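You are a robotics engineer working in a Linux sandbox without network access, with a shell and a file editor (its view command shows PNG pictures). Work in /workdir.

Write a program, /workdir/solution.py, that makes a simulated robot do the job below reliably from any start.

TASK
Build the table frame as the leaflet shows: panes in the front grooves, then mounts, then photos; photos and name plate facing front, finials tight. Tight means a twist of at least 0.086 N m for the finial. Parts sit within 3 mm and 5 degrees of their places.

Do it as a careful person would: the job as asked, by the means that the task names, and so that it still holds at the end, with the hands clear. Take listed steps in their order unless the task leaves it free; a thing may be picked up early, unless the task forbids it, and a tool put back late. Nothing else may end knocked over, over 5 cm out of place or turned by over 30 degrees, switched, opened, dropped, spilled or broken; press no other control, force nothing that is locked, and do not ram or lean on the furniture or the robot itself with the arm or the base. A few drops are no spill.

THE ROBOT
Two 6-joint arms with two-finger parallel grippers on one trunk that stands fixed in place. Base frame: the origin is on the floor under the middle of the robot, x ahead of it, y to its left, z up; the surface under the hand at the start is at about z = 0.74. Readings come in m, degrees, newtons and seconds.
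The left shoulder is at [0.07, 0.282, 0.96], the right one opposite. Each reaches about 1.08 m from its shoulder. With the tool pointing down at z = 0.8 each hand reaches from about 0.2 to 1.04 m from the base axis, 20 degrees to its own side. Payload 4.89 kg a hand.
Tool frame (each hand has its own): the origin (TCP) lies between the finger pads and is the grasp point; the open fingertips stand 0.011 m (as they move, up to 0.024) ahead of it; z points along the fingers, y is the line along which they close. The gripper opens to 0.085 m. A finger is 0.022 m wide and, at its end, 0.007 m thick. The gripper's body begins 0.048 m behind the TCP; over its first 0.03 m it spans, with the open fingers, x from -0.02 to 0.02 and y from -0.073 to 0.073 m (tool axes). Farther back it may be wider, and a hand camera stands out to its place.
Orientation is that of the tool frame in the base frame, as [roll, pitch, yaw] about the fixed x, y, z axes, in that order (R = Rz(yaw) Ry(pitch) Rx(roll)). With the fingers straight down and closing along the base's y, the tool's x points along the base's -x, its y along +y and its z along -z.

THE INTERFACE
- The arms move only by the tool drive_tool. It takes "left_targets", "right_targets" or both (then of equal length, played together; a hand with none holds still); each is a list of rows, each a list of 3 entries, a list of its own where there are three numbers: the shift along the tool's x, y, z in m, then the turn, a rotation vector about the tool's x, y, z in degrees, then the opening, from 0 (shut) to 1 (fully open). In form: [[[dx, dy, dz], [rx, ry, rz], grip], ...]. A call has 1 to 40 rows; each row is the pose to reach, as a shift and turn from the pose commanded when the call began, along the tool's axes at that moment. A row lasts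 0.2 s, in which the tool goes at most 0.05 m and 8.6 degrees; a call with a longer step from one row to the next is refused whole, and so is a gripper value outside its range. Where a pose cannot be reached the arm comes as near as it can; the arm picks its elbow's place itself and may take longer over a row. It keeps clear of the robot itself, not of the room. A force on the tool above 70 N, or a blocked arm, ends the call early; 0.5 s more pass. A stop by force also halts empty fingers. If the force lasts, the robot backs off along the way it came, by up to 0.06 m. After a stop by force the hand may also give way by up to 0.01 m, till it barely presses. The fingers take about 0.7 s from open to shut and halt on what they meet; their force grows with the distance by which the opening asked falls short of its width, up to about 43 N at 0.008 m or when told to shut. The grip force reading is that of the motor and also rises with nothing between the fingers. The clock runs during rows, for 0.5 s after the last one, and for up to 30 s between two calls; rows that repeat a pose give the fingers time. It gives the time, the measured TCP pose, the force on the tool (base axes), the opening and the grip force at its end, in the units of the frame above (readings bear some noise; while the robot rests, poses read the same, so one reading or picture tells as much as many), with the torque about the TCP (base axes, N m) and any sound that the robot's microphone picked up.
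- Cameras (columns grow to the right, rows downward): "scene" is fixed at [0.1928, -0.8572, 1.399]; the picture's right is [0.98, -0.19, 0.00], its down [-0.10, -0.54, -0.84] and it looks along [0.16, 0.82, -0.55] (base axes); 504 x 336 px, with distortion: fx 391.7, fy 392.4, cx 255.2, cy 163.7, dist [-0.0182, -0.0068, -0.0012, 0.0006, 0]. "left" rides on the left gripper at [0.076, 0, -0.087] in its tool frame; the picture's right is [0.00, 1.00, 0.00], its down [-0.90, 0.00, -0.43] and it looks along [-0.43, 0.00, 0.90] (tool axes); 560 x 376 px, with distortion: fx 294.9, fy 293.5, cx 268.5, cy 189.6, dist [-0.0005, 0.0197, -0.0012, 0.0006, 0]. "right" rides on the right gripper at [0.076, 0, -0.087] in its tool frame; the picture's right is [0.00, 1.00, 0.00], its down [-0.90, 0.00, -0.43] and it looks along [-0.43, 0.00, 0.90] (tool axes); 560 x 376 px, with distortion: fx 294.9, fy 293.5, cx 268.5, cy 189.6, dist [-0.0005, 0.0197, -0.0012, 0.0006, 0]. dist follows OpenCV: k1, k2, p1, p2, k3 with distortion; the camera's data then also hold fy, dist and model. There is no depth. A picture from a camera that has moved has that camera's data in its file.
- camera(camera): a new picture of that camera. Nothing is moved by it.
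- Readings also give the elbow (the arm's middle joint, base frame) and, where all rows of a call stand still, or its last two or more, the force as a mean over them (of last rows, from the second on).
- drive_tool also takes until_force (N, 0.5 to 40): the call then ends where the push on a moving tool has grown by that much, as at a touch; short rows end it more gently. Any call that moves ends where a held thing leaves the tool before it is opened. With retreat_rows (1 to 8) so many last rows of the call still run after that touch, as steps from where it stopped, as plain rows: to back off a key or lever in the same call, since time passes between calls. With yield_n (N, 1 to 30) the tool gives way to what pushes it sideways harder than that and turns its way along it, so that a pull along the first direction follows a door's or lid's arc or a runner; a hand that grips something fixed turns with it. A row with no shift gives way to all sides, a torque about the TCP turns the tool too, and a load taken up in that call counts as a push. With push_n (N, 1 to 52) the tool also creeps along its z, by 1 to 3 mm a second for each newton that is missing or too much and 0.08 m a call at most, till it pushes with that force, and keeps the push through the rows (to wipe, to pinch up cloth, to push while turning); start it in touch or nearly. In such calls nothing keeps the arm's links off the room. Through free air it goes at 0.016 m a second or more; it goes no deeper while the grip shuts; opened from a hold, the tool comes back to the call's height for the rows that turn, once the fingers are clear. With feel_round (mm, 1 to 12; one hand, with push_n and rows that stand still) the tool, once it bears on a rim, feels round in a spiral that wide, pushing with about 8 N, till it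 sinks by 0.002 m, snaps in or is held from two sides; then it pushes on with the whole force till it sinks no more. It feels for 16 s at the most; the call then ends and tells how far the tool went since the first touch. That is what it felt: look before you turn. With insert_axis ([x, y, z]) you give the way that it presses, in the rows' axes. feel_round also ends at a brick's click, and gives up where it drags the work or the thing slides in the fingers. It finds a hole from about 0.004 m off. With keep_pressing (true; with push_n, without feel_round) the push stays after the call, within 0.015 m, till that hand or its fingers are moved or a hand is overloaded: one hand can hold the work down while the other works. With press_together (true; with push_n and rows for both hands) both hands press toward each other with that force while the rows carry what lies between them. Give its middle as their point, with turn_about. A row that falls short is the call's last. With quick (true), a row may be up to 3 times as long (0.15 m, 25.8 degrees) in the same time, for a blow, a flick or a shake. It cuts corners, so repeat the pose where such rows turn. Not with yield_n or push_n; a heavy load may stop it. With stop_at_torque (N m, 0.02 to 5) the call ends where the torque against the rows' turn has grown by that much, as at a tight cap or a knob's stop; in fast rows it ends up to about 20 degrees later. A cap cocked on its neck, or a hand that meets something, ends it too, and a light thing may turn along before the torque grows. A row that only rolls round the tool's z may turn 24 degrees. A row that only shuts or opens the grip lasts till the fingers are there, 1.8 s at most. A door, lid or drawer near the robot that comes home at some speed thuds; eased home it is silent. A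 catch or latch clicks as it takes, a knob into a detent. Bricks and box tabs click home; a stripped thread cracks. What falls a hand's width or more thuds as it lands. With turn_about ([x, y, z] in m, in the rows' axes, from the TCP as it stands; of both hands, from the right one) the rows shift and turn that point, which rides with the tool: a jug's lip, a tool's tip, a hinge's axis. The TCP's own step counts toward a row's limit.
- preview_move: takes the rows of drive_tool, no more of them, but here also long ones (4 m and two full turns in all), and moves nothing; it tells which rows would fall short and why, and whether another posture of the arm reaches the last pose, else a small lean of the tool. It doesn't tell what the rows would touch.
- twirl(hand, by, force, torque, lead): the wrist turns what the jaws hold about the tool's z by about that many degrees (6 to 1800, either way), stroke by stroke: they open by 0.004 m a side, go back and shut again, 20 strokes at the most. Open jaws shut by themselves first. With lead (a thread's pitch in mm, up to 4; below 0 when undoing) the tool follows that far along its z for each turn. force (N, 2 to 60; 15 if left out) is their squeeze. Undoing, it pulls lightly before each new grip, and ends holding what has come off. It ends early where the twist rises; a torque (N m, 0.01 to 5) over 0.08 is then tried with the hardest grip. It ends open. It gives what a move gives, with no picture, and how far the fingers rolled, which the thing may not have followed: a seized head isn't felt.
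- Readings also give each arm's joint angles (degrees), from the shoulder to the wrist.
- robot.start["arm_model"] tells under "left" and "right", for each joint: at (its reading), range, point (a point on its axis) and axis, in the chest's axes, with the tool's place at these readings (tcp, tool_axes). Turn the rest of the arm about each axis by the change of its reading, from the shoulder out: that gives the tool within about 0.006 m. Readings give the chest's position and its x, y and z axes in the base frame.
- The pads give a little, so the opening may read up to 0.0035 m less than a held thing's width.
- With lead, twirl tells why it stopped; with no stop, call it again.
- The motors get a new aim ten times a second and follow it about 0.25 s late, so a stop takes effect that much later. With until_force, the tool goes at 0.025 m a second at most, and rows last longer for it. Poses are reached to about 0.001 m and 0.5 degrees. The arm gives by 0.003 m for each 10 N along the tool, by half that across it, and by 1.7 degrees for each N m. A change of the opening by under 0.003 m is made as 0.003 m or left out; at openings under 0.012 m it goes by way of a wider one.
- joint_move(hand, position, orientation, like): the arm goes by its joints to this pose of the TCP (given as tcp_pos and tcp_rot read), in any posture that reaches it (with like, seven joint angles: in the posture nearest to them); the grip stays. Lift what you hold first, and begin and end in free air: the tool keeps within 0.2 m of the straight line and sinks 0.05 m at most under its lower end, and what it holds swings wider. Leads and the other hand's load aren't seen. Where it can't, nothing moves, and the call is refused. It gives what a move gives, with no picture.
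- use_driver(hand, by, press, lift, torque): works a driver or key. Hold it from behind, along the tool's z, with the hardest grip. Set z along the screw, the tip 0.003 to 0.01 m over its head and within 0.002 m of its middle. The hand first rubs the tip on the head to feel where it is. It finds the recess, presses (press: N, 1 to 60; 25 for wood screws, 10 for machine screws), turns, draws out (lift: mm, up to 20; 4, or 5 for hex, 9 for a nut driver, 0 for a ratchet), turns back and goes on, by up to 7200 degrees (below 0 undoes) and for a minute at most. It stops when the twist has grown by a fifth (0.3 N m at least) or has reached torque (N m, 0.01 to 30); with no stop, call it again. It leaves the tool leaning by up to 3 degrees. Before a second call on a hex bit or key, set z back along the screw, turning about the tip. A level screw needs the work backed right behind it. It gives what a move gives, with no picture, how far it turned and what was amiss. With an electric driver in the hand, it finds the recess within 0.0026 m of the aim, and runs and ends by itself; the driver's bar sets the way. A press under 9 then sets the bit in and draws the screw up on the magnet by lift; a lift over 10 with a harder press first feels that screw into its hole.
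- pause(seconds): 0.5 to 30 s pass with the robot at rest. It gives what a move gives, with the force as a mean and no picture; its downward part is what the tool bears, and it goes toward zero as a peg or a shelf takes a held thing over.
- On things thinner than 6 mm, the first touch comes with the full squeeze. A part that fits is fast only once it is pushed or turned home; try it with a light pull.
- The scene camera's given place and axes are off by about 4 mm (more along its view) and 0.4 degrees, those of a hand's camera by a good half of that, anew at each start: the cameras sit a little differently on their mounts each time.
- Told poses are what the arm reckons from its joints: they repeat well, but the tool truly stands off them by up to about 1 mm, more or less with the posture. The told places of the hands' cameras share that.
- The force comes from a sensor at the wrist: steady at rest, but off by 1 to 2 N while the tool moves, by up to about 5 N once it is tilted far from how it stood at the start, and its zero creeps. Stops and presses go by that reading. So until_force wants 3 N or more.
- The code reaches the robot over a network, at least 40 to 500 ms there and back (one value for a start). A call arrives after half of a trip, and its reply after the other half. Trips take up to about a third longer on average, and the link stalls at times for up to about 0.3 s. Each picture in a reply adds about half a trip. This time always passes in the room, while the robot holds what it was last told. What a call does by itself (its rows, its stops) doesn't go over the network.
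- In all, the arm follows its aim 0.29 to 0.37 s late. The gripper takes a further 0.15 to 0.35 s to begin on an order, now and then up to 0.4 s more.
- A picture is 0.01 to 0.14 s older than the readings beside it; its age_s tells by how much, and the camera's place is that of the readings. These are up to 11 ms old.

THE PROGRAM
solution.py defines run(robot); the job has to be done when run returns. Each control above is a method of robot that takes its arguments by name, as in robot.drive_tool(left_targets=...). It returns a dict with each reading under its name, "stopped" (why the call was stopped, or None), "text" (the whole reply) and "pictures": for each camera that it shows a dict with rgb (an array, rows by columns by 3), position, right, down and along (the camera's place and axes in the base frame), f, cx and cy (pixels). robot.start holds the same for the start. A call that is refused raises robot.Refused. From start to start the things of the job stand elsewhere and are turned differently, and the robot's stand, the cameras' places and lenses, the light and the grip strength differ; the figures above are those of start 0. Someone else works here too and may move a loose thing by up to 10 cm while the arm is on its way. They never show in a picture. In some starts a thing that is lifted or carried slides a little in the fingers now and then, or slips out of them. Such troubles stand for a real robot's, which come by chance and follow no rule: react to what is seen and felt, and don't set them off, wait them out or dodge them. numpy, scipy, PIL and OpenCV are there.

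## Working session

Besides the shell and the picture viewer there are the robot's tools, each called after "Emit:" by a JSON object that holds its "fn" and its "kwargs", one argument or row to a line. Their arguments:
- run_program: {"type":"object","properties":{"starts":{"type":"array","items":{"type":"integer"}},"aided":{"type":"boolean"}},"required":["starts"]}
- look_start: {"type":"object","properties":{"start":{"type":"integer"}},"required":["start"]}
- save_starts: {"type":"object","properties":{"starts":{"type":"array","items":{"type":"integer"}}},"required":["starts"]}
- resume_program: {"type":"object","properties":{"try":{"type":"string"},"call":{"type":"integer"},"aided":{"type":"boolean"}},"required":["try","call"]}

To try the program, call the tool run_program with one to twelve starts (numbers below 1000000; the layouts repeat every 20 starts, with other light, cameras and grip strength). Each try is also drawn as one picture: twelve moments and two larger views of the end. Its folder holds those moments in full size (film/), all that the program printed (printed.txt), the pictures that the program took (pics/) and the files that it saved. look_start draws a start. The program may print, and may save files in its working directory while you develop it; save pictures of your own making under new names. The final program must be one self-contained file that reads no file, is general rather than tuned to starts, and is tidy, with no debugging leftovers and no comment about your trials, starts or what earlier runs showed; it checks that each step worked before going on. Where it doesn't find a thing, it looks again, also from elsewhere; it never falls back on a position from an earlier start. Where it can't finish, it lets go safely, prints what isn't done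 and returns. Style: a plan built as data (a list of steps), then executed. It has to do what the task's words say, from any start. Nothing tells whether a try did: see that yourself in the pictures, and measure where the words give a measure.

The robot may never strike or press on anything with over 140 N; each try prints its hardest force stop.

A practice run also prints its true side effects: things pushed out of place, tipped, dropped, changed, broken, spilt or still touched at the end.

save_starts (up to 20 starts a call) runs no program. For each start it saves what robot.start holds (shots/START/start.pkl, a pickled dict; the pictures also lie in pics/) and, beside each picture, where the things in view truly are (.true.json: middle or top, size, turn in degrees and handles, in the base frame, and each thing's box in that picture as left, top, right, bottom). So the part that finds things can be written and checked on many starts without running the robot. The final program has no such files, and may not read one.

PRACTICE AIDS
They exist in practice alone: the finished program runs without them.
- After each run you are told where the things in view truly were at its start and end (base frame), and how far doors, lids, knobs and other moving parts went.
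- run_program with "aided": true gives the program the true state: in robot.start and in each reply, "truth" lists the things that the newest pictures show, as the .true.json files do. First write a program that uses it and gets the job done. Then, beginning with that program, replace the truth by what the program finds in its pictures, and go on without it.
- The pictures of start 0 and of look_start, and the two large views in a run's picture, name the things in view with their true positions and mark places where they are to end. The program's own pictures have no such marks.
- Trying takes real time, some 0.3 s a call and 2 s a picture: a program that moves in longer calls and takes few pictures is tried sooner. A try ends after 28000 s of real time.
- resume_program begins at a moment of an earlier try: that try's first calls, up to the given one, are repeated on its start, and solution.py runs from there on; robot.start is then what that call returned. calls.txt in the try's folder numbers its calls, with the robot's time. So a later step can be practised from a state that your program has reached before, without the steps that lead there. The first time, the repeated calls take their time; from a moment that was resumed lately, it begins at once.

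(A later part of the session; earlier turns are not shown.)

```bash
cd /workdir; cat src/e_cell.py src/f_handle.py
```

```text
# ---------------------------------------------------------------- the bench (mm from the middle of the base's top)

LOOKOUTS = [(0.40, 0.08), (0.30, 0.25), (0.52, 0.25)]
BASE_VIEWS = [(-60, 30, 280, 0, -10), (0, 130, 280, -90, 0), (-160, 120, 280, -35, 15)]
SIDE_VIEWS = [(-230, 250, 320, 10, 5), (-230, 400, 320, -10, 5), (-100, 420, 320, -20, 0),
              (10, 350, 320, 0, -5), (-100, 250, 320, 20, 0)]
FRONT_VIEWS = [(-130, 250, 280, -90, -5), (-230, 170, 270, -30, -5), (-190, 50, 280, 0, -20)]
ROUND_VIEWS = [(0, 0, 360, 0, -22), (-130, -100, 360, 20, -8), (-130, 100, 360, -30, -8), (10, 150, 360, -90, -5),
               (90, 60, 360, -90, -18), (70, -90, 360, -70, -28)]
SEARCH_PLACES = [(-100, 0), (-100, 300), (-100, -300), (60, 0), (60, 330), (60, -330)]
CLEAR = POST_HEIGHT + RAIL_HEIGHT + FINIAL_HEIGHT + 15
MAT, TABLE, BACK_OF_MAT = -BASE_HEIGHT, -BASE_HEIGHT - 12, 150


class Cell:
    """The robot, the base of the frame, and the parts: loose ones, fallen ones not yet found, and those built in."""

    def __init__(self, robot):
        self.robot, self.readings = robot, robot.start
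        self.arms = {1: Arm(self, "left"), -1: Arm(self, "right")}
        self.base, self.fixtures, self.first_pictures = None, [], []
        self.loose, self.fallen, self.built, self.failed_grips = [], [], {}, []

    def at(self, x=0.0, y=0.0, z=0.0, yaw=0.0):
        """A pose given in millimetres and degrees from the middle of the base's top."""
        return self.base.pose @ Pose(mm(x, y, z), turn(EZ, yaw))

    def hand_at(self, x, y, z, yaw=0.0, lean=0.0):
        return self.at(x, y, z) @ Pose(R=pointing(yaw, lean))

    def offset(self, pose):
        """Where a pose is from the middle of the base's top, in millimetres."""
        return self.base.pose.inverse()(pose.p) / MM

    def level(self, z):
        return self.base.pose.p[2] + z * MM

    def arm_for(self, pose):
        return self.arms[1 if self.offset(pose)[1] > 0 else -1]

    @property
    def laden(self):
        """The arm that holds something, or None."""
        return next((arm for arm in self.arms.values() if arm.load), None)

    @property
    def frame(self):
        return [self.base, *self.built.values()]

    @property
    def known(self):
        return self.frame + self.fixtures + self.loose

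    def obstacles(self, but=None):
        """Points on all that a hand has to keep off. What stands behind the mat counts as a wall."""
        wall = mm(*((BACK_OF_MAT + 15, y, z) for y in range(-500, 501, 12) for z in range(MAT, 130, 12)))
        return cKDTree(np.vstack([self.base.pose(wall)] + [body.bulk for body in self.known if body is not but]))

    def spots(self, x_range, y_range, spacing, z=MAT):
        return self.base.pose(level_grid(mm(*x_range), mm(*sorted(y_range)), z * MM, spacing))

    def viewing_hand(self, arm, x, y, z, yaw, lean):
        """The hand's pose for this place of the camera, given as for the left arm and mirrored for the right."""
        hand = self.hand_at(x, y * arm.side, z, yaw * arm.side, lean)
        return hand.shifted(-hand.R @ CAMERA.p)

    def view(self, arm, *viewpoint):
        arm.go(self.viewing_hand(arm, *viewpoint))
        return arm.look()

    def park(self, arm):
        home = Pose((0.42, 0.45 * arm.side, 1.122), pointing(-45 * arm.side))
        if not arm.tool.near(home, 5, 5):
            arm.go(home)

    def tour(self, views, x=0.0, y=0.0):
        """The pictures of each arm from those of these views, counted from (x, y), that it can reach."""
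        pictures = {side: [] for side in self.arms}
        for side, arm in self.arms.items():
            for dx, dy, *rest in views if y * side > -130 else []:
                viewpoint = x + dx, y * side + dy, *rest
                if arm.posture(self.viewing_hand(arm, *viewpoint)).in_reach:
                    self.park(arm.other)
                    arm.opening = FULL_OPENING
                    with contextlib.suppress(Trouble):
                        pictures[side].append(self.view(arm, *viewpoint))
        return pictures

    def find_base(self):
        """Look from one place after another, till what is seen has the base's shape from all round."""
        R = pointing(0, -20)
        for (x, y), arm in itertools.product(LOOKOUTS, self.arms.values()):
            arm.mount.pose, arm.other.mount.pose = Pose(), Pose()
            self.park(arm.other)
            arm.go(Pose((x, y * arm.side, 1.24) - R @ CAMERA.p, R))
            pose = find_board([arm.look()], 80, 360, 0.78)
            if pose:
                self.base = Body("base", base_shape(), pose)
                pictures = self.tour(BASE_VIEWS + SIDE_VIEWS)
                self.first_pictures = pictures[1] + pictures[-1]
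                if all(pictures.values()) and calibrate([self.base], self.first_pictures) > 0.6:
                    return pictures
        raise Missing("the base of the frame is nowhere to be seen")

    def side_parts(self, pictures):
        found = []
        for side in pictures:
            spots = self.spots((-200, BACK_OF_MAT), (170 * side, 470 * side), 2.5)
            for finder in (find_posts, find_sheets):
                found += finder(pictures[side], spots, self.base.pose.R)
        return found

    def front_parts(self, pictures):
        pictures = pictures[1] + pictures[-1]
        found = find_plate(pictures, self.spots((-270, -50), (-120, 120), 2), self.base.pose.R)
        finials = find_finials(pictures, self.spots((-280, -50), (-330, 330), 2), self.frame)
        found += off_the_plate(finials, self.loose + [plate for _, plate in found])
        if ("rail", 0) not in self.built:
            found += find_rail(pictures, self.level(MAT), self.frame)
        return found

    def note(self, found):
        """Take what was found in place of what was known of these kinds."""
        kinds = {part.name for _, part in found}
        self.loose = [part for part in self.loose if part.name not in kinds] + [part for _, part in found]
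        print("  found", [(p.name[:6], round(s, 2), *np.round(self.offset(p.pose)[:2]).astype(int).tolist(), int(p.pose.tilt)) for s, p in found])  #D

    def survey(self):
        """Find the base, fit the cameras to it, and find the parts and what they stand in."""
        pictures = self.find_base()
        self.note(self.side_parts({side: pictures[side][len(BASE_VIEWS):] for side in pictures}))
        calibrate([self.base] + self.loose, self.first_pictures)
        pictures = self.tour(FRONT_VIEWS)
        self.first_pictures += pictures[1] + pictures[-1]
        self.note(self.front_parts(pictures))
        self.fixtures = [Body("jig", jig_shape(), self.base.pose)]
        self.fixtures += [Body("holder", holder_shape(part.name), part.pose)
                          for part in self.loose if part.name not in ("rail", "finial")]

    def lose(self, part, pose):
        """Note that a part is out of hand and has to be found again; it was last at this pose."""
        for arm in self.arms.values():
            if arm.load is part:
                arm.load = None
        self.loose = [other for other in self.loose if other is not part]
        part.pose = pose
        self.fallen.append(part)

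    def regain(self, part, astray):
        """Note that a part that was out of hand is known to be at its pose."""
        self.fallen.remove(part)
        self.loose.append(part)
        part.astray = astray

    def seek(self, part, seat=None):
        """Look all round the place where a part was last. Returns whether it was found; it is then a loose part."""
        x, y, _ = self.offset(Pose(part.middle))
        pictures = self.tour(ROUND_VIEWS, np.clip(x, -100, 60), np.clip(y, -420, 420))
        pictures = pictures[1] + pictures[-1]
        print("  VIEWS", repr(part.name), [p.call for p in pictures])  #D
        fit(pictures, self.frame + self.loose, {picture.slack: spread(0.5, 0.05) for picture in pictures})
        found = self.find_upright(part, pictures, seat)
        if not found:
            found, part.sureness = self.find_stray(part.name, pictures, x, y), 0.1
        if found:
            ways = [Pose()] if part.name.endswith(("post", "finial")) else ways_round(part.name)
            turns = [np.linalg.norm(part.pose.step_to(found.pose @ way)[3:]) for way in ways]
            part.pose = found.pose @ ways[np.argmin(turns)]
            part.astray = not part.pose.near(part.home, 2.5, 3)
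            print("  sought", part.name, self.offset(part.pose), pp(part.pose)[3:], part.astray)  #D
            self.loose.append(part)
        return bool(found)

    def find_upright(self, part, pictures, seat):
        """The part, if it has fallen straight down: into its seat, or back to where it came from."""
        guesses = [(part.home, grid(x=(3, 1), y=(8, 1), pitch=(4, 0.5)))]
        if seat and np.linalg.norm((part.pose.p - seat.p)[:2]) < 30 * MM:
            guesses.insert(0, (seat, grid()))
        for guess, sideways in guesses:
            found = Part(part.name, guess)
            share = settle(found, pictures, spread(1, 1.5), self.known, [*misfits(part.name), (sideways, 0.05)])
            print("  guess", round(share, 2), st(guess.step_to(found.pose)))  #D
            empty = guess is part.home and lacks_brass(pictures, found)
            if share > 0.6 and guess.step_to(found.pose)[2] > -2 * MM and not empty:
                return found
        return None

    def could_rest(self, points, gap):
        """Whether a thing with these points on its surface lies within the gap of a support, and is sunk in none."""
        lowest = points[:, 2].min()
        if lowest < self.level(TABLE - 4) or any(body.shape.depth(body.own(points)) > 4 * MM for body in self.frame):
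            return False
        return lowest < self.level(MAT) + gap or any(body.shape.distance(body.own(points)) < gap for body in self.known)

    def find_stray(self, kind, pictures, x, y):
        if kind != "finial":
            low, high = self.at(x - 250, y - 280, TABLE - 4).p, self.at(min(x + 250, 280), y + 280, 290).p
            part = locate(kind, pictures, self.first_pictures, low, high, self.known, self.could_rest)
            return part and levelled(part, [self.level(z) for z in (MAT, TABLE, 0)])
        found = []
        for z in (MAT, TABLE, 0, POST_HEIGHT + RAIL_HEIGHT, POST_HEIGHT + STUD):
            x_range = (-45, 45) if z >= 0 else (-260, BACK_OF_MAT)
            found += find_finials(pictures, self.spots(x_range, (y - 260, y + 260), 2, z), self.frame)
        known = np.array([body.pose.p for body in self.known])
        print("  finials", [(round(s, 2), *np.round(self.offset(p.pose)).astype(int).tolist(), int(p.pose.tilt)) for s, p in distinct(found)])  #D
        found = distinct(off_the_plate(found, self.loose))
        new = [finial for _, finial in found if cdist(known, [finial.pose.p]).min() > 12 * MM]
        return min(new, key=lambda finial: np.linalg.norm(self.offset(finial.pose)[:2] - (x, y)), default=None)

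    def nearest(self, kind, pose):
        """The loose part of this kind to use at a pose, one that is astray before all others.
        If none is known, it is looked for where such parts stand, and then all over the bench."""
        def at_hand():
            parts = [part for part in self.loose if part.name == kind]
            return min(parts, key=lambda part: (not part.astray, np.linalg.norm(part.pose.p - pose.p)), default=None)

        in_front = kind in ("rail", "finial", "name plate")
        finder, usual = (self.front_parts, FRONT_VIEWS) if in_front else (self.side_parts, SIDE_VIEWS)
        for views in (usual, FRONT_VIEWS + SIDE_VIEWS):
            if not at_hand():
                self.note(finder(self.tour(views)))
        if at_hand() or any(self.seek(Part(kind, self.at(x, y, MAT))) for x, y in SEARCH_PLACES):
            return at_hand()
        raise Missing(f"no {kind} is to be seen")


# ---------------------------------------------------------------- taking parts

Grip = namedtuple("Grip", "hand opening width")
Grip.__doc__ = """The hand's pose in a part's axes, how far it opens for it and how wide the part is there (mm)."""


def usual_grip(kind, arm, facing=0):
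    """The grip in which a part is built in; facing is the yaw of its seat."""
    R = pointing(-90 * arm.side - facing)
    if kind.endswith("post"):
        return Grip(Pose(mm(0, 0, POST_HEIGHT - 8), R), 38, POST_DEPTH)
    if kind == "rail":
        return Grip(Pose(mm(0, 0, 2 + fingertip(RAIL_WIDTH)), R), 36, RAIL_WIDTH)
    if kind == "finial":
        return Grip(Pose(mm(0, 0, 6 - FINIAL_WAIST + fingertip(FINIAL_WIDTH)), R), 34, FINIAL_WIDTH)
    if kind == "name plate":
        return Grip(backed(Pose(mm(0, 0, 17), pointing(0, 27)), fingertip(PLATE_WIDTH)), FULL_OPENING, PLATE_WIDTH)
    depth = 24 if kind.endswith("photo") else 17
    return Grip(Pose(mm(0, 0, SHEET_HEIGHT + fingertip(3) - depth), R), 20, SIZES[kind][0])


def alike(kind):
    """The ways round in which a part is the same."""
    return ways_round(kind)[:{"mount": 4, "pane": 4, "rail": 4, "double post": 2}.get(kind, 1)]


def usual_grips(kind, arm, facing, ways):
    """The usual grip for each of these ways round, and those near it that will do as well."""
    usual, shifts = usual_grip(kind, arm, facing), [Pose()]
    if kind == "rail":
        shifts = [Pose(mm(0, y, 25 * np.sin(lean * DEG)), turn(EY, -lean)) for lean in (0, 4, 8) for y in (0, 15, -15)]
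    elif kind == "name plate":
        shifts.append(Pose(mm(0, 0, 18), turn(EY, -SLOT_LEAN)) @ Pose(mm(0, 0, -17)))
    return [usual._replace(hand=way @ shift @ usual.hand) for shift in shifts for way in ways]


def inspect(cell, arm, part):
    """Look at a loose part closely from two sides, since it may have been moved."""
    cell.park(arm.other)
    arm.opening = FULL_OPENING
    x, y, _ = cell.offset(part.pose)
    top = cell.offset(Pose(part.pose(part.shape.points).max(axis=0)))[2]
    pictures = []
    for back, yaw in ((30, -45), (0, -90)):
        hand = cell.hand_at(min(x - back, -110) if top < 20 else x - back, y, top + 75, yaw * arm.side)
        arm.go(hand, 0 if pictures else cell.level(CLEAR + 30))
        pictures.append(arm.look())
    before = part.pose  #D
    if part.name == "finial":
        share, seen = settle_finial(pictures, cell.at(x, y, MAT).p)
        part.pose = seen.pose
    else:
        share = refine(part, pictures, cell.frame, yaw=2 if part.name == "rail" else 6)
    print("  inspect", part.name, round(share, 2), cell.offset(part.pose), st(before.step_to(part.pose)))  #D
    if too_faint(part, share, 0.45):
        cell.loose = [other for other in cell.loose if other.name != part.name]
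        raise Trouble(f"the {part.name} is no longer where it was")
    part.home = part.pose


def roomy_grip(cell, arms, part, grips, enough=3.0):
    """The first of the grips, and the arm for it, with enough room (mm) on the way in; else the roomiest."""
    others = cell.obstacles(but=part)
    obstacles = others if part.name == "finial" else cell.obstacles()
    floor = min(cell.level(MAT), part.bulk[:, 2].min()) - 2 * MM
    most, best = 0.5, None
    for grip, arm in itertools.product(grips, arms):
        hand, room = part.pose @ grip.hand, enough
        if hand.R[2, 2] > -0.45 or any(hand.near(failed, 8, 12) for failed in cell.failed_grips):
            continue
        for back, up in ((0, 0), (12, 0), (25, 0), (50, 0), (50, 30), (50, 60), (50, 100)):
            room = min(room, arm.room(backed(hand, back).shifted(mm(0, 0, up)), grip.opening, obstacles, floor))
            if room <= most:
                break
        else:
            if jaws_shape(grip.opening).depth(hand.inverse()(others.data)) > MM:
                continue
            most, best = room, (arm, grip)
            if room == enough:
                break
    if not best:
        raise Missing(f"the {part.name} lies where the fingers cannot get at it")
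    print("  room", round(most, 1), best[0].name, pp(best[1].hand), best[1][1:], (part.pose @ best[1].hand).R[:, 2])  #D
    return best


def take(cell, arm, part, grip, height=0.0):
    """Come in along the fingers and grip the part; it then lies square between the pads."""
    hand, arm.opening = part.pose @ grip.hand, grip.opening
    arm.go(backed(hand, 50), height)
    stopped = arm.move(hand, step=10, until_force=8)
    if stopped and not arm.tool.near(hand, 3, 3):
        raise Trouble(f"the fingers met something on the way to the {part.name}")
    arm.grip(0)
    print("  take", part.name, round(arm.width, 1), st(hand.step_to(arm.tool)), arm.reading("ft_force"), arm.reading("grip_force"))  #D
    arm.least_width = 0.4 * grip.width
    if arm.width < max(grip.width - 3.5, arm.least_width):
        raise Trouble(f"the fingers did not get hold of the {part.name}")
    held, pads = arm.tool.inverse() @ part.pose, Pose(mm(0, 0, fingertip(grip.width) - 8))
    across = np.abs(held.R[1]).argmax()
    held = pads @ Pose(R=swing(held.R[:, across] * np.sign(held.R[1, across]), EY)) @ pads.inverse() @ held
    gripped = grip.hand.p if grip.width == BORDER else mm(0, 0, SIZES[part.name][2] / 2)
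    arm.load, arm.held, arm.drift = part, held.shifted(-EY * held(gripped)[1]), Pose()
    cell.loose = [other for other in cell.loose if other is not part]


def pick_up(cell, arms, part, grips):
    """Take a part by the first of these grips that has room, and lift it. Returns the arm."""
    arm, grip = roomy_grip(cell, arms, part, grips)
    cell.park(arm.other)
    hand = part.pose @ grip.hand
    try:
        take(cell, arm, part, grip, cell.level(CLEAR + 70) if part.astray else 0)
    except Trouble:
        cell.failed_grips += [hand] if part.astray or part.name == "finial" else []
        cell.lose(part, part.pose)
        raise
    if part.astray:
        arm.look(); cell.robot.camera(camera="scene"); print("  gripped", REC.n)  #D
        arm.shift(z=40 if part.name == "finial" else 80, step=5, until_force=25)
        arm.look(); print("  lifted", REC.n, arm.width, arm.reading("ft_force"), st(hand.step_to(arm.tool)))  #D
    else:
        arm.move(backed(arm.aim, 60) if part.name == "rail" else arm.aim.shifted(mm(0, 0, 40)), step=10)
    return arm


def fetch(cell, kind, seat):
    """Get a part of this kind into a hand, in its usual grip. Returns the arm."""
    facing = 180 * (seat.R[:, 0] @ cell.base.pose.R[:, 0] < 0)
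    if cell.laden:
        return regrip(cell, cell.laden, facing)
    part = cell.nearest(kind, seat)
    arm = cell.arm_for(part.pose)
    if not part.astray:
        inspect(cell, arm, part)
        with contextlib.suppress(Missing):
            return pick_up(cell, [arm], part, usual_grips(kind, arm, facing, [Pose()]))
    part.astray = True
    for hand in (arm, arm.other):
        with contextlib.suppress(Missing):
            return regrip(cell, pick_up(cell, [hand], part, usual_grips(kind, hand, facing, alike(kind))), facing)
    grips = border_grips(part) + all_grips(kind, lying=True)
    if lies_flat(part):
        with contextlib.suppress(Missing):
            return regrip(cell, pick_up(cell, [arm, arm.other], part, grips), facing)
        raise_sheet(cell, part)
    return regrip(cell, pick_up(cell, [arm, arm.other], part, grips), facing)


# ---------------------------------------------------------------- putting parts in

Fitting = namedtuple("Fitting", "above entry span play")
Fitting.__doc__ = """How a part goes in (mm): it is watched at the height above and engages at the height entry;
it does so up to span either side of its middle, and has to be steady within play along x and y."""
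NUDGES = [(0, 0), (0, 0), (0.5, 0), (-0.5, 0), (0, 0.8), (0, -0.8), (1, 0), (-1, 0), (0, 0), (0, 0)]


def low_way(cell, arm, target, ceiling):
    """Poses that take the hand to over the target, rising only where it or its load would come too close."""
    obstacles, floor, load = cell.obstacles(), cell.level(MAT), arm.held(arm.load.shape.bulk)

    def room(hand):
        by_load = min(obstacles.query(hand(load))[0].min(), hand(load)[:, 2].min() - floor) / MM
        return min(by_load, arm.room(hand, round(arm.width), obstacles, floor))

    z, way = arm.tool.p[2], []
    hands = waypoints(arm.tool, arm.route(target.at_height(z), 0), 25)
    for here, ahead in zip([arm.tool, *hands], [*hands, hands[-1]]):
        while z < ceiling and min(room(here.at_height(z)), room(ahead.at_height(z))) < 20:
            z += 10 * MM
        way.append(here.at_height(z))
    return way


def carry(cell, arm, pose):
    """Bring the load to this pose, passing over everything. What would bounce and roll far is kept low."""
    target, lowest = arm.hand_for(pose), arm.load_pose(arm.load.shape.points)[:, 2].min()
    height = arm.tool.p[2] + cell.level(25 if arm.load.name == "name plate" else CLEAR) - lowest
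    if arm.load.name.endswith(("post", "finial")):
        way = low_way(cell, arm, target, height)
        print("  way", [int(cell.offset(hand)[2]) for hand in way])  #D
        if arm.move(*way):
            raise Trouble(f"the {arm.load.name} could not be carried to its place")
        height = 0.0
    arm.go(target, height)


def both_views(cell, arm, viewpoint):
    """Pictures of both hands, set right by the edges of the frame."""
    arm.other.opening = FULL_OPENING
    pictures = [arm.look(), cell.view(arm.other, *viewpoint)]
    slacks = {picture.slack: spread(0.7, 0.08) for picture in pictures}
    fit(pictures, cell.frame, slacks, [arm.load] if arm.load else [], reaches=(2, 1.2, 0.9))
    return pictures


def viewpoint_for(cell, arm, kind, seat):
    """From where the other hand's camera watches a part go into its seat."""
    special = {"rail": (-190, 200, 290, -45, 35), "name plate": (-120, 270, 150, -70, 35)}
    return special.get(kind, (-170, cell.offset(seat)[1] * arm.other.side + 150, 278, -40, 32))


def watch(cell, arm, viewpoint, unsure=False):
    """Measure with both cameras how the load sits in the hand; it may have slid along the pads."""
    part = arm.load
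    part.pose = arm.load_pose
    pictures = both_views(cell, arm, viewpoint)
    arm.drift = pictures[0].drift
    part.pose = arm.load_pose
    if unsure:
        search(part, pictures, arm.held.own_steps(grid(x=(20, 2), z=(20, 2), pitch=(24, 1.5))), cell.frame, blur=1.6)
    own = np.abs(arm.held.R.T)
    freedom = np.concatenate([own @ mm(1, 0.3, 1), own @ (0.15, 0.4, 0.15) * DEG * (3 if unsure else 1)])
    in_hand = (arm.drift @ arm.tool).inverse() @ part.pose
    slides = in_hand.own_steps(grid(x=(8, 1), z=(10, 1), pitch=(0 if part.name == "finial" else 6, 0.5)))
    lengthways = (grid(y=(110, 1)), 0.03) if part.name == "rail" else (grid(z=(30, 1)), 0.08)
    share = settle(part, pictures, freedom, cell.frame, [(grid(z=(12, 0.5)), 0.02), (slides, 0.08), lengthways])
    print("  watch", round(share, 2), st(arm.load_pose.step_to(part.pose)), round(arm.width, 1), REC.n)  #D
    if too_faint(part, share, 0.42):
        raise Trouble(f"the {part.name} cannot be made out in the hand")
    arm.held = (arm.drift @ arm.tool).inverse() @ part.pose
    return pictures


def steady(arm, goal, fitting):
    """Bring the load over the goal. The arm's steps are coarser than the play, so it tries till one fits."""
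    target = arm.hand_for(goal)
    stopped = arm.move(target, step=4, until_force=4)
    for count in range(10):
        error = goal.step_to(arm.load_pose)
        skew = abs(error[5]) * fitting.span
        if stopped or (np.abs(error[:2]) / MM + (skew, 0) < fitting.play).all():
            break
        target = target.shifted(-0.7 * goal.R @ (error[:3] * (1, 1, 0)))
        wiggle = turn(EZ, 1.5 * (-1) ** count * (skew > 0.6 * fitting.play[0]))
        arm.drive([target @ Pose(mm(0, 0, -6), wiggle)] * 2 + [target.shifted(mm(0, 0, 3)), target, target])
    print("  steady", count, bool(stopped), st(goal.step_to(arm.load_pose)))  #D
    return stopped


def feel_in(cell, arm, seat, fitting):
    """Lower the load from above its seat till it has engaged; where it misses, measure anew."""
    carry(cell, arm, seat @ Pose(mm(0, 0, fitting.above)))
    for nudge in NUDGES:
        watch(cell, arm, viewpoint_for(cell, arm, arm.load.name, seat))
        arm.move(arm.hand_for(seat @ Pose(mm(*nudge, fitting.above))))
        stopped = (steady(arm, seat @ Pose(mm(*nudge, fitting.entry + 3)), fitting)
                   or arm.shift(z=-3 - min(7, fitting.entry - 2), step=1, until_force=4))
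        print("  probe", nudge, bool(stopped), st(seat.step_to(arm.load_pose)), arm.reading("ft_force"))  #D
        if not stopped:
            return
        arm.shift(z=fitting.above - height_over(arm, seat), step=5)
    raise Trouble(f"the {arm.load.name} does not go in")


def height_over(arm, seat):
    return seat.step_to(arm.load_pose)[2] / MM


def lower(arm, seat, height=0.0, force=None):
    """Go on down to this height over the seat; with a force, till the load bears on its seat."""
    arm.shift(z=height + 2 * bool(force) - height_over(arm, seat), step=5, until_force=8)
    if force:
        arm.shift(z=-5 - force / 2, step=1, until_force=force)
    short = height_over(arm, seat) - height
    print("  lower", st(seat.step_to(arm.load_pose)), arm.reading("ft_force"))  #D
    if short > 7:
        raise Trouble(f"the {arm.load.name} sticks {short:.0f} mm short of its place")


def release(cell, arm, opening, distance=60):
    """Let go and draw back. The part counts as fallen till it has been seen in its place."""
    part = arm.load
    cell.lose(part, arm.load_pose)
    arm.grip(opening)
    arm.move(backed(arm.aim, distance), step=15)
    return part


def confirm(cell, arm, part, seat):
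    """See that the part sits at its seat."""
    arm.grip(FULL_OPENING)
    pictures = both_views(cell, arm, viewpoint_for(cell, arm, part.name, seat))
    part.pose = seat
    share = settle(part, pictures, spread(1, [0.5, 0.5, 1.5]), cell.frame, misfits(part.name))
    print("  confirm", part.name, round(share, 2), st(seat.step_to(part.pose)), REC.n, cell.readings["clock"])  #D
    if too_faint(part, share, 0.5) or not part.pose.near(seat, 2.5, 4):
        if share > 0.6 and part.name == "name plate":
            cell.regain(part, astray=True)
        raise Trouble(f"the {part.name} does not sit right")
    cell.fallen.remove(part)
    return part
```

```bash
cd /workdir; cat src/g_recover.py src/h_steps.py src/y_plan.py src/z_run.py
```

```text
# ---------------------------------------------------------------- parts that lie askew

SHOWING_HEIGHT, LEAN_RANGE = 370, (-65, 25)


@functools.lru_cache
def all_grips(kind, lying=False):
    """Every way to grip a part over one of its edges, the surest first.

    A thin part can also be scooped: the hand is skewed against it, so one finger gets under its raised edge."""
    size, axes, slants, grips = np.array(SIZES[kind], float), np.eye(3), (0, 25, -25, 45, -45), []
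    for (across, inward, along), sign, flip in itertools.product(itertools.permutations(range(3)), (1, -1), (1, -1)):
        width, reach = size[across], size[along] / 2 - 13
        if width > PLATE_WIDTH:
            continue
        y, z = flip * axes[across], sign * axes[inward]
        wanted = -min(0.3 * size[along], 60) if size[along] > SHEET_HEIGHT else 0
        places = [place for place in range(-120, 121, 20) if abs(place) <= max(reach, 0)]
        depths = [depth for depth in (18, 14, 10, 7) if depth < size[inward]] or [10] + [size[inward] + 1.5] * lying
        skews = (0, 20, -20, 35, -35, 45, -45) if lying and width < 4 else (0,)
        for place, depth, slant, skew, play in itertools.product(places, depths, slants, skews, (6, 3, 2)):
            middle = size[2] / 2 * EZ + place * axes[along] + z * (depth - size[inward]) / 2
            R = np.c_[np.cross(y, z), y, z] @ turn(EY, slant) @ turn(EX, skew)
            opening = round(width / np.cos(skew * DEG) + depth * abs(np.sin(skew * DEG)) + 2 * play)
            cost = abs(place - wanted) / 40 + abs(slant) / 20 + abs(skew) / 20 - depth / 4 - play / 2
            hand = backed(Pose(middle * MM, R), fingertip(width) - depth / 2 * np.cos(skew * DEG))
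            grips.append((cost, Grip(hand, opening, width)))
    return [grip for _, grip in sorted(grips, key=lambda pair: pair[0])]


def lies_flat(part):
    return SIZES[part.name][2] == SHEET_HEIGHT and abs(part.pose.R[2, 0]) > 0.999


def border_grips(part):
    """A mount that lies flat can be pinched across its border, with one finger in its window."""
    if part.name != "mount" or not lies_flat(part):
        return []
    z, grips = -EX * np.sign(part.pose.R[2, 0]), []
    sides = [(EY, (SHEET_WIDTH - BORDER) / 2, place * EZ) for place in (0, 15, -15, 30, -30)]
    sides += [(EZ, (SHEET_HEIGHT - BORDER) / 2, place * EY) for place in (0, 12, -12)]
    for (y, distance, along), side, flip in itertools.product(sides, (1, -1), (1, -1)):
        place = SHEET_HEIGHT / 2 * EZ + side * distance * y + along + z
        tips = Pose(place * MM, np.c_[np.cross(flip * y, z), flip * y, z])
        grips.append(Grip(backed(tips, fingertip(BORDER)), BORDER + 8, BORDER))
    return grips


Push = namedtuple("Push", "cost arm hand opening ahead gap length")
Push.__doc__ = """A way to push a flat sheet of this length by the gap (mm) along ahead, from this pose of the hand."""
PUSH_FORCE, TIP_LEAN = 12, 3.6


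def pushes(cell, sheet):
    """The ways to push a flat sheet against something fixed with the sides of both fingertips.
    The hand leans a little, so that the tips' leading edges meet the sheet's edge at half its height."""
    obstacles, floor = cell.obstacles(but=sheet), sheet.middle[2] - 4 * MM
    fixed = cKDTree(np.vstack([body.bulk for body in (cell.base, *cell.fixtures)]))
    low = obstacles.data[obstacles.data[:, 2] < floor + 9 * MM]
    for axis, sign in itertools.product((1, 2), (1, -1)):
        length, width, ahead = SIZES[sheet.name][axis], SIZES[sheet.name][3 - axis], sign * sheet.pose.R[:, axis]
        edge = Pose(sheet.middle - ahead * length / 2 * MM, np.c_[ahead, np.cross(EZ, ahead), EZ])
        points = edge.inverse()(low) / MM
        points = points[(np.abs(points[:, 1]) < width / 2) & (points[:, 0] > length - 4)]
        stop = points[points[:, 0] < points[:, 0].min(initial=length + 250) + 1.5]
        if not len(stop) or fixed.query(edge(stop * MM))[0].max() > 2 * MM:
            continue
        gap, contact = max(stop[:, 0].min() - length, 0), stop[:, 1].mean()
        way = [(-3, 0, 100), (-3, 0, 50), (-3, 0, 15), *((x, 0, 0) for x in np.linspace(-3, gap, 8))]
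        way += [(gap + length * (1 - np.cos(a)), 0, length * np.sin(a)) for a in np.linspace(0, np.pi / 2, 10)]
        for opening, yaw, arm in itertools.product((60, 40, 20), (0, 180), cell.arms.values()):
            aside = np.clip(contact, *np.multiply((-1, 1), (width - opening) / 2 - 5))
            R = edge.R @ turn(EY, -TIP_LEAN) @ pointing(yaw)
            hand = backed(Pose(edge(mm(-11, aside, -0.7)), R), fingertip(opening))
            room = min(arm.room(hand.shifted(edge.R @ mm(*at)), opening, obstacles, floor - 2 * MM) for at in way)
            lopsided = max(abs(contact - aside) - opening / 2, 0)
            cost = gap + 10 * lopsided - opening / 2 + 20 * (arm is not cell.arm_for(hand))
            if room > 1.5 and not any(hand.near(failed, 8, 12) for failed in cell.failed_grips):
                yield Push(cost, arm, hand, opening, ahead, gap, length)


def raise_sheet(cell, sheet):
    """Wedge a flat sheet, too wide for the fingers, against something fixed and walk its edge up till it stands."""
    push = min(pushes(cell, sheet), key=lambda push: push.cost, default=None)
    if not push:
        raise Missing(f"the {sheet.name} lies where the fingers cannot get at it")
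    _, arm, hand, arm.opening, ahead, gap, length = push
    print("  push", arm.name, cell.offset(hand), push[3:])  #D
    cell.park(arm.other)
    cell.failed_grips.append(hand)
    arm.go(hand.shifted(mm(0, 0, 50) - ahead * 3 * MM), cell.level(CLEAR + 70))
    cell.lose(sheet, sheet.pose)
    if arm.shift(z=-46, step=10, until_force=8) or not arm.shift(z=-8, step=0.5, until_force=3):
        raise Trouble(f"the fingers do not come down beside the {sheet.name}")
    arm.move(arm.tool.shifted(mm(0, 0, 0.2)))
    unloaded = arm.reading("ft_force")
    print("  down", st(hand.step_to(arm.tool)), unloaded)  #D
    if not arm.move(arm.aim.shifted(ahead * (gap + 30) * MM), step=3, until_force=PUSH_FORCE):
        raise Trouble(f"nothing stops the {sheet.name}")
    print("  wedged", st(hand.step_to(arm.tool)), arm.reading("ft_force"))  #D
    shift, across = arm.tool.p - hand.p, np.cross(EZ, ahead)
    foot, reach = Pose(arm.tool.p + ahead * (length - 2) * MM, hand.R), length - 4
    for angle in (0, 0, 3, *range(6, 91, 6)):
        spoke = turn(across, angle) @ -ahead
        if arm.move(foot.shifted(spoke * reach * MM), step=5):
            arm.move(foot.shifted(spoke * reach * MM), step=5)
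        force = (arm.reading("ft_force") - unloaded) @ spoke
        reach += 0.17 * (force - PUSH_FORCE)
        print("  raise", angle, round(force, 1), round(reach, 1), arm.reading("ft_force") - unloaded, (arm.tool.p - foot.p) / MM)  #D
        if angle % 30 == 0: arm.look()  #D
        if reach < length - 14:
            raise Trouble(f"the {sheet.name} slid off the fingertips")
    arm.shift(z=8, step=1)
    arm.look()  #D
    arm.shift(z=40)
    arm.look()  #D
    pivot = Pose(sheet.middle + ahead * length / 2 * MM)
    standing = pivot @ Pose(R=turn(across, 90)) @ pivot.inverse() @ sheet.pose
    sheet.pose = standing.shifted(ahead * (shift @ ahead - 1.4 * MM) - EZ * 1.4 * MM)
    cell.regain(sheet, astray=True)


def examine(cell, arm):
    """Show both sides of the load to the other hand's camera, to see how and which way round it is held."""
    part, ways = arm.load, ways_round(arm.load.name)
    merits = np.zeros(len(ways))
    for yaw in (-90, 90):
        cell.park(arm.other)
        arm.go(cell.hand_at(0, 0, SHOWING_HEIGHT, yaw * arm.side))
        pictures = watch(cell, arm, (-170, 150, SHOWING_HEIGHT, -40, 32), unsure=True)
        merits += [likeness(pictures, Part(part.name, part.pose @ way)) for way in ways]
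    print("  examine", merits, pp(arm.held))  #D
    cell.park(arm.other)
    if merits.max() > merits[0] + part.sureness:
        arm.held = arm.held @ ways[merits.argmax()]
    part.sureness = max(part.sureness, merits.max() - np.median(merits))


def meeting(cell, giver, has, wanted):
    """A pose of the giving hand, which has the part in one grip, at which the other can take it by the wanted one.
    The two hands lean toward each other, high over the frame. None if the grips do not go together."""
    taker = has.hand.inverse() @ wanted.hand
    if not 55 < taker.tilt < 133:
        return None
    own = hand_shape(round(has.width) + 12).bulk
    if min(hand_shape(wanted.opening).distance(backed(taker, back).inverse()(own)) for back in (0, 25, 50)) < 5 * MM:
        return None
    across, up = unit(EZ - taker.R[:, 2]) * giver.other.side, -unit(EZ + taker.R[:, 2])
    for yaw in (0, 25, -25):
        hand = cell.at(-40, 0, SHOWING_HEIGHT, yaw) @ Pose(R=[np.cross(across, up), across, up]) @ Pose(-taker.p / 2)
        postures = [arm.posture(backed(pose, back)) for arm, pose in ((giver, hand), (giver.other, hand @ taker))
                    for back in (0, 65, 130)]
        if all(posture.in_reach and abs(posture.twist) < TWIST_LIMIT - 5 for posture in postures):
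            return hand
    return None


def hand_over(cell, giver, grips):
    """Pass the load to the other hand, by the first of these grips that the giving hand leaves free."""
    taker, part, has = giver.other, giver.load, Grip(giver.held.inverse(), 0, giver.width)
    for grip in grips:
        hand = meeting(cell, giver, has, grip)
        if hand:
            break
    else:
        raise Trouble(f"the {part.name} cannot be passed to the other hand")
    print("  hand over", pp(grip.hand), grip[1:], pp(hand))  #D
    giver.go(hand)
    part.pose, taker.opening = giver.load_pose, grip.opening
    taker.go(backed(part.pose @ grip.hand, 130))
    taker.move(backed(part.pose @ grip.hand, 50))
    take(cell, taker, part, grip)
    taker.look(); cell.robot.camera(camera="scene")  #D
    giver.load = None
    giver.grip(min(giver.width + 12, FULL_OPENING))
    giver.move(backed(giver.aim, 130), step=15)
    cell.park(giver)
    return taker


def regrip(cell, arm, facing):
    """Pass the load from hand to hand till one of them has it in its usual grip. Returns that arm."""
    kind = arm.load.name
    examine(cell, arm)
    for _ in range(5):
        own = usual_grip(kind, arm, facing)
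        for way in alike(kind):
            if (arm.held @ way).inverse().near(own.hand, 22 if kind == "rail" else 9, 13):
                arm.held, arm.load.astray = arm.held @ way, False
                return arm
        direct = usual_grips(kind, arm.other, facing, alike(kind))
        roundabout = (grip for grip in all_grips(kind) if meeting(cell, arm.other, grip, own))
        arm = hand_over(cell, arm, itertools.chain(direct, roundabout, all_grips(kind)))
        if arm.load.sureness < 0.3 and len(alike(kind)) < len(ways_round(kind)):
            examine(cell, arm)
    raise Trouble(f"the {kind} cannot be turned the right way")


def upright_lean(axis):
    """The lean of the hand at which a finial stands upright, from its axis in the hand."""
    return -np.arctan2(axis[0], -axis[2]) / DEG


def finial_grips(finial):
    """Ways to grip a finial that is not on its foot. Best are those in which the hand can tip it upright."""
    axis, middle, grips = finial.pose.R[:, 2], finial.pose(mm(0, 0, FINIAL_HEIGHT / 2 - FINIAL_WAIST)), []
    heading = np.arctan2(axis[1], axis[0]) / DEG
    height = np.interp(abs(axis[2]), (0, 1), (FINIAL_WIDTH, FINIAL_HEIGHT)) / 2
    for yaw, lean, roll, aside, play in itertools.product(
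            heading + np.arange(0, 360, 15), (25, 15, 0, -25, -45), (0, 20, -20), (0, 4, -4), (6, 3)):
        R = pointing(yaw, lean) @ turn(EX, roll)
        endwise, wanted = abs(axis @ R[:, 1]), upright_lean(axis @ R)
        opening = round(FINIAL_WIDTH * np.sqrt(max(1 - endwise ** 2, 0)) + FINIAL_HEIGHT * endwise + 2 * play)
        depth = min((height - 1.5 - np.abs(R[2, :2]) @ (11, opening / 2 + 7.5)) / -R[2, 2], 7)
        if depth > 1 and (roll == 0 or endwise < 0.4):
            hand = backed(Pose(middle + turn(EZ, yaw)[:, 0] * aside * MM, R), fingertip(FINIAL_WIDTH) - depth)
            left = abs(wanted - np.clip(wanted, *LEAN_RANGE)) + 30 * endwise if endwise < 0.3 else 140 - 60 * endwise
            cost = left + abs(roll) + 3 * abs(aside) - 4 * play - 2 * depth
            grips.append((cost, Grip(finial.pose.inverse() @ hand, opening, FINIAL_WIDTH)))
    return [grip for _, grip in sorted(grips, key=lambda pair: pair[0])]


def stand_up(cell, arm):
    """Set a finial down on a free spot, tipping the hand so that it comes as near upright as can be."""
    finial, axis, obstacles = arm.load, arm.held.R[:, 2], cell.obstacles()
    middle, opening = arm.held(mm(0, 0, FINIAL_HEIGHT / 2 - FINIAL_WAIST)), round(arm.width) + 12
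    best = np.clip(upright_lean(axis), *LEAN_RANGE) if abs(axis[1]) < 0.3 else 0
    for lean, y, x in itertools.product((best, max(best, -55), 0), (120, 90, 150, 60, 30, 0, -30), (-115, -100, -135)):
        R = cell.base.pose.R @ pointing(90 * arm.side, lean)
        hand = Pose(cell.at(x, y * arm.side, MAT + 16).p - R @ middle, R)
        if min(arm.room(hand.shifted(mm(0, 0, up)), opening, obstacles, cell.level(MAT - 6)) for up in (0, 30, 60)) > 6:
            break
    else:
        raise Trouble("there is no room to set the finial down")
    print("  stand", upright_lean(axis), lean, pp(arm.held), cell.offset(hand))  #D
    carry(cell, arm, hand.shifted(mm(0, 0, 35)) @ arm.held)
    arm.move(hand.shifted(mm(0, 0, 10)), step=15, until_force=6)
    arm.shift(z=-22, step=1, until_force=4)
    print("  stood", cell.offset(arm.load_pose), arm.reading("ft_force"))  #D
    release(cell, arm, opening, 35)
    cell.regain(finial, astray=False)
    arm.shift(z=100)


def stand_back(cell):
    """Open empty fingers and park both hands."""
    for arm in sorted(cell.arms.values(), key=lambda arm: arm.load is not None):
        arm.aim = arm.tool
        if not arm.load and arm.opening == 0:
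            arm.grip(min(arm.width + 10, FULL_OPENING))
        arm.move(arm.aim.shifted(mm(0, 0, 40)) if arm.load else backed(arm.aim, 50), step=10)
        cell.park(arm)


def put_down(cell):
    """Set what a parked hand holds down where it came from or, failing that, right under the hand."""
    for arm in cell.arms.values():
        if arm.load:
            above = arm.hand_for(arm.load.home).shifted(mm(0, 0, CLEAR + BASE_HEIGHT))
            if above.R[2, 2] < -0.9 and arm.posture(above).in_reach:
                arm.go(above)
            arm.shift(z=-400, step=4, until_force=4)
            release(cell, arm, min(arm.width + 12, FULL_OPENING))
            cell.park(arm)


# ---------------------------------------------------------------- the steps

TIGHT = 0.12


def post_tops(cell):
    posts = {place: part for (kind, place), part in cell.built.items() if kind.endswith("post")}
    return np.array([cell.offset(posts[place].pose @ Pose(mm(0, 0, POST_HEIGHT))) for place in sorted(posts)])


def seat_for(cell, kind, place):
    """Where a part belongs. Parts that go on the posts follow these as they were seen to stand."""
    if kind.endswith("post"):
        return cell.at(0, POST_Y[place], 0, 180 if place == len(POST_Y) - 1 else 0)
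    if kind == "name plate":
        return cell.at(SLOT_X, 0, -SLOT_DEPTH)
    tops = post_tops(cell)
    if kind == "finial":
        return cell.at(*tops[place] + (0, 0, RAIL_HEIGHT + FINIAL_WAIST))
    if kind == "rail":
        slope, x = np.polyfit(tops[:, 1], tops[:, 0], 1)
        return cell.at(x, tops[:, 1].mean(), POST_HEIGHT, -np.arctan(slope) / DEG)
    (x, y, _), (dx, dy, _) = tops[place:place + 2].mean(axis=0), tops[place] - tops[place + 1]
    groove = {"pane": -1, "mount": 0}.get(kind, 1)
    return cell.at(x + groove * GROOVE_PITCH, y, 0, -np.arctan2(dx, dy) / DEG)


def set_post(cell, kind, seat):
    arm = fetch(cell, kind, seat)
    feel_in(cell, arm, seat, Fitting(TENON + 12, TENON, 6, (0.45, 0.45)))
    lower(arm, seat, force=15)
    return confirm(cell, arm, release(cell, arm, 38), seat)


def slide_sheet(cell, kind, seat):
    """A sheet with a neighbour behind it is let go just above that one, and slides down the rest."""
    arm = fetch(cell, kind, seat)
    feel_in(cell, arm, seat, Fitting(POST_HEIGHT + STUD + 12, POST_HEIGHT, SHEET_WIDTH / 2, (0.45, 0.6)))
    if kind.endswith("photo"):
        lower(arm, seat, force=5)
    else:
        tips = arm.held.inverse()(mm((-11, 0, fingertip(3)), (11, 0, fingertip(3))))[:, 2].min() / MM
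        lower(arm, seat, height=SHEET_HEIGHT - tips + 1.5)
    return confirm(cell, arm, release(cell, arm, 14), seat)


def lay_rail(cell, kind, seat):
    arm = fetch(cell, kind, seat)
    feel_in(cell, arm, seat, Fitting(STUD + 12, STUD, POST_Y[0], (0.7, 0.5)))
    lower(arm, seat, force=10)
    return confirm(cell, arm, release(cell, arm, 36), seat)


def set_plate(cell, kind, seat):
    """The slot is too close to the frame for fingers on the plate's faces, so they hold its ends."""
    arm = fetch(cell, kind, seat)
    feel_in(cell, arm, seat, Fitting(SLOT_DEPTH + 12, SLOT_DEPTH, PLATE_WIDTH / 2, (0.5, 0.4)))
    lower(arm, seat, force=6)
    return confirm(cell, arm, release(cell, arm, FULL_OPENING), seat)


def pick_finial(cell, seat):
    """Pick up a finial: from straight above if it is on its foot and has room, else in any way, as astray."""
    finial = cell.nearest("finial", seat)
    arm = cell.arm_for(finial.pose)
    if not finial.astray:
        inspect(cell, arm, finial)
    if finial.pose.tilt < 20:
        finial.pose, usual = Pose(finial.pose.p), usual_grip("finial", arm)
        grips = [usual._replace(hand=Pose(R=turn(EZ, yaw * arm.side)) @ usual.hand) for yaw in (0, 20, -20, 45, 70, 90)]
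        with contextlib.suppress(Missing):
            pick_up(cell, [arm], finial, grips)
            arm.held, finial.astray = Pose(arm.held.p, usual.hand.R.T), False
            return arm
    finial.astray = True
    return pick_up(cell, [arm, arm.other], finial, finial_grips(finial))


def fetch_finial(cell, seat):
    """Get a finial into a hand from straight above; one that lies is stood on its foot first. Returns the arm."""
    for _ in range(7):
        arm = cell.laden or pick_finial(cell, seat)
        if not arm.load.astray:
            return arm
        stand_up(cell, arm)
    raise Trouble("the finial does not stay on its foot")


def screw_finial(cell, kind, seat):
    """Set the finial on the end of its stud and twirl it down till the twist has risen."""
    thread = STUD - RAIL_HEIGHT
    fitting = Fitting(thread + 12, thread, 0, (0.5, 0.5))
    started = [part for part in cell.loose if np.linalg.norm((part.pose.p - seat.p)[:2]) < 8 * MM]
    if started:
        arm, finial = cell.arm_for(seat), started[0]
        cell.park(arm.other)
        finial.pose = seat.at_height(finial.pose.p[2])
        take(cell, arm, finial, usual_grip(kind, arm))
    else:
        arm = fetch_finial(cell, seat)
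        carry(cell, arm, seat @ Pose(mm(0, 0, fitting.above)))
        watch(cell, arm, viewpoint_for(cell, arm, kind, seat))
        cell.park(arm.other)
        steady(arm, seat @ Pose(mm(0, 0, thread + 3)), fitting)
        arm.shift(z=-12, step=1, until_force=4)
        print("  on stud", st(seat.step_to(arm.load_pose)))  #D
    finial, centred = arm.load, arm.tool
    cell.lose(finial, arm.load_pose)
    arm.opening = FINIAL_WIDTH + 9
    for _ in range(4):
        reply = arm.call("twirl", hand=arm.name, by=900, lead=1.0, torque=TIGHT)
        print("  twirl", st(centred.step_to(arm.tool)), reply["stopped"])  #D
        arm.aim = arm.tool
        if reply["stopped"]:
            break
        arm.move(centred.at_height(arm.tool.p[2]))
    if "torque" not in (reply["stopped"] or ""):
        raise Trouble("the finial does not come tight")
    arm.move(backed(arm.aim, 60), step=15)
    return confirm(cell, arm, finial, seat)


# ---------------------------------------------------------------- the plan

Step = namedtuple("Step", "action kind place")

PLAN = [
    Step(set_post, "double post", 2), Step(set_post, "end post", 3),
    Step(set_post, "double post", 1), Step(set_post, "end post", 0),
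    Step(slide_sheet, "hill photo", 0), Step(slide_sheet, "boat photo", 1), Step(slide_sheet, "sunset photo", 2),
    *(Step(slide_sheet, "mount", bay) for bay in range(3)),
    *(Step(slide_sheet, "pane", bay) for bay in range(3)),
    Step(lay_rail, "rail", 0),
    *(Step(screw_finial, "finial", place) for place in (1, 0, 2, 3)),
    Step(set_plate, "name plate", 0),
]
ATTEMPTS = 12


def perform(cell, step):
    """Do one step. After a mishap the hands stand back, what has fallen is found, and the step is tried anew."""
    seat, tries_with_load = seat_for(cell, step.kind, step.place), 0
    for attempt in range(ATTEMPTS):
        try:
            if attempt:
                stand_back(cell)
            if tries_with_load >= 3:
                put_down(cell)
            while cell.fallen:
                part = cell.fallen[0]
                found = cell.seek(part, seat)
                cell.fallen.remove(part)
                if found and step.kind not in ("finial", "name plate") and part.pose.near(seat, 2.5, 4):
                    cell.loose.remove(part)
                    return part, seat
            return step.action(cell, step.kind, seat), seat
        except (Trouble, cell.robot.Refused) as trouble:
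            print(f"{step.kind} {step.place + 1}: {trouble}")
            tries_with_load = tries_with_load + 1 if cell.laden else 0
    raise Missing(f"the {step.kind} could not be fitted in {ATTEMPTS} attempts")


def build(cell):
    for step in PLAN:
        if (step.kind, step.place) in cell.built: continue  #D
        print("STEP", step.kind, step.place, REC.n)  #D
        part, seat = perform(cell, step)
        part.pose = Pose([*part.pose.p[:2], seat.p[2]], seat.R)
        cell.built[step.kind, step.place] = part
        cell.failed_grips.clear()
        snapshot(cell, PLAN.index(step))  #D


def run(robot):
    cell = Cell(robot)
    try:
        cell.survey()
        build(cell)
    except (Trouble, Missing, robot.Refused) as trouble:
        print(f"Stopping: {trouble}")
    for tidy_up in (stand_back, put_down) if cell.base else ():
        with contextlib.suppress(Trouble, robot.Refused):
            tidy_up(cell)
    undone = [f"{step.kind} {step.place + 1}" for step in PLAN if (step.kind, step.place) not in cell.built]
    print("Not done: " + ", ".join(undone) if undone else "The frame is built.")
```

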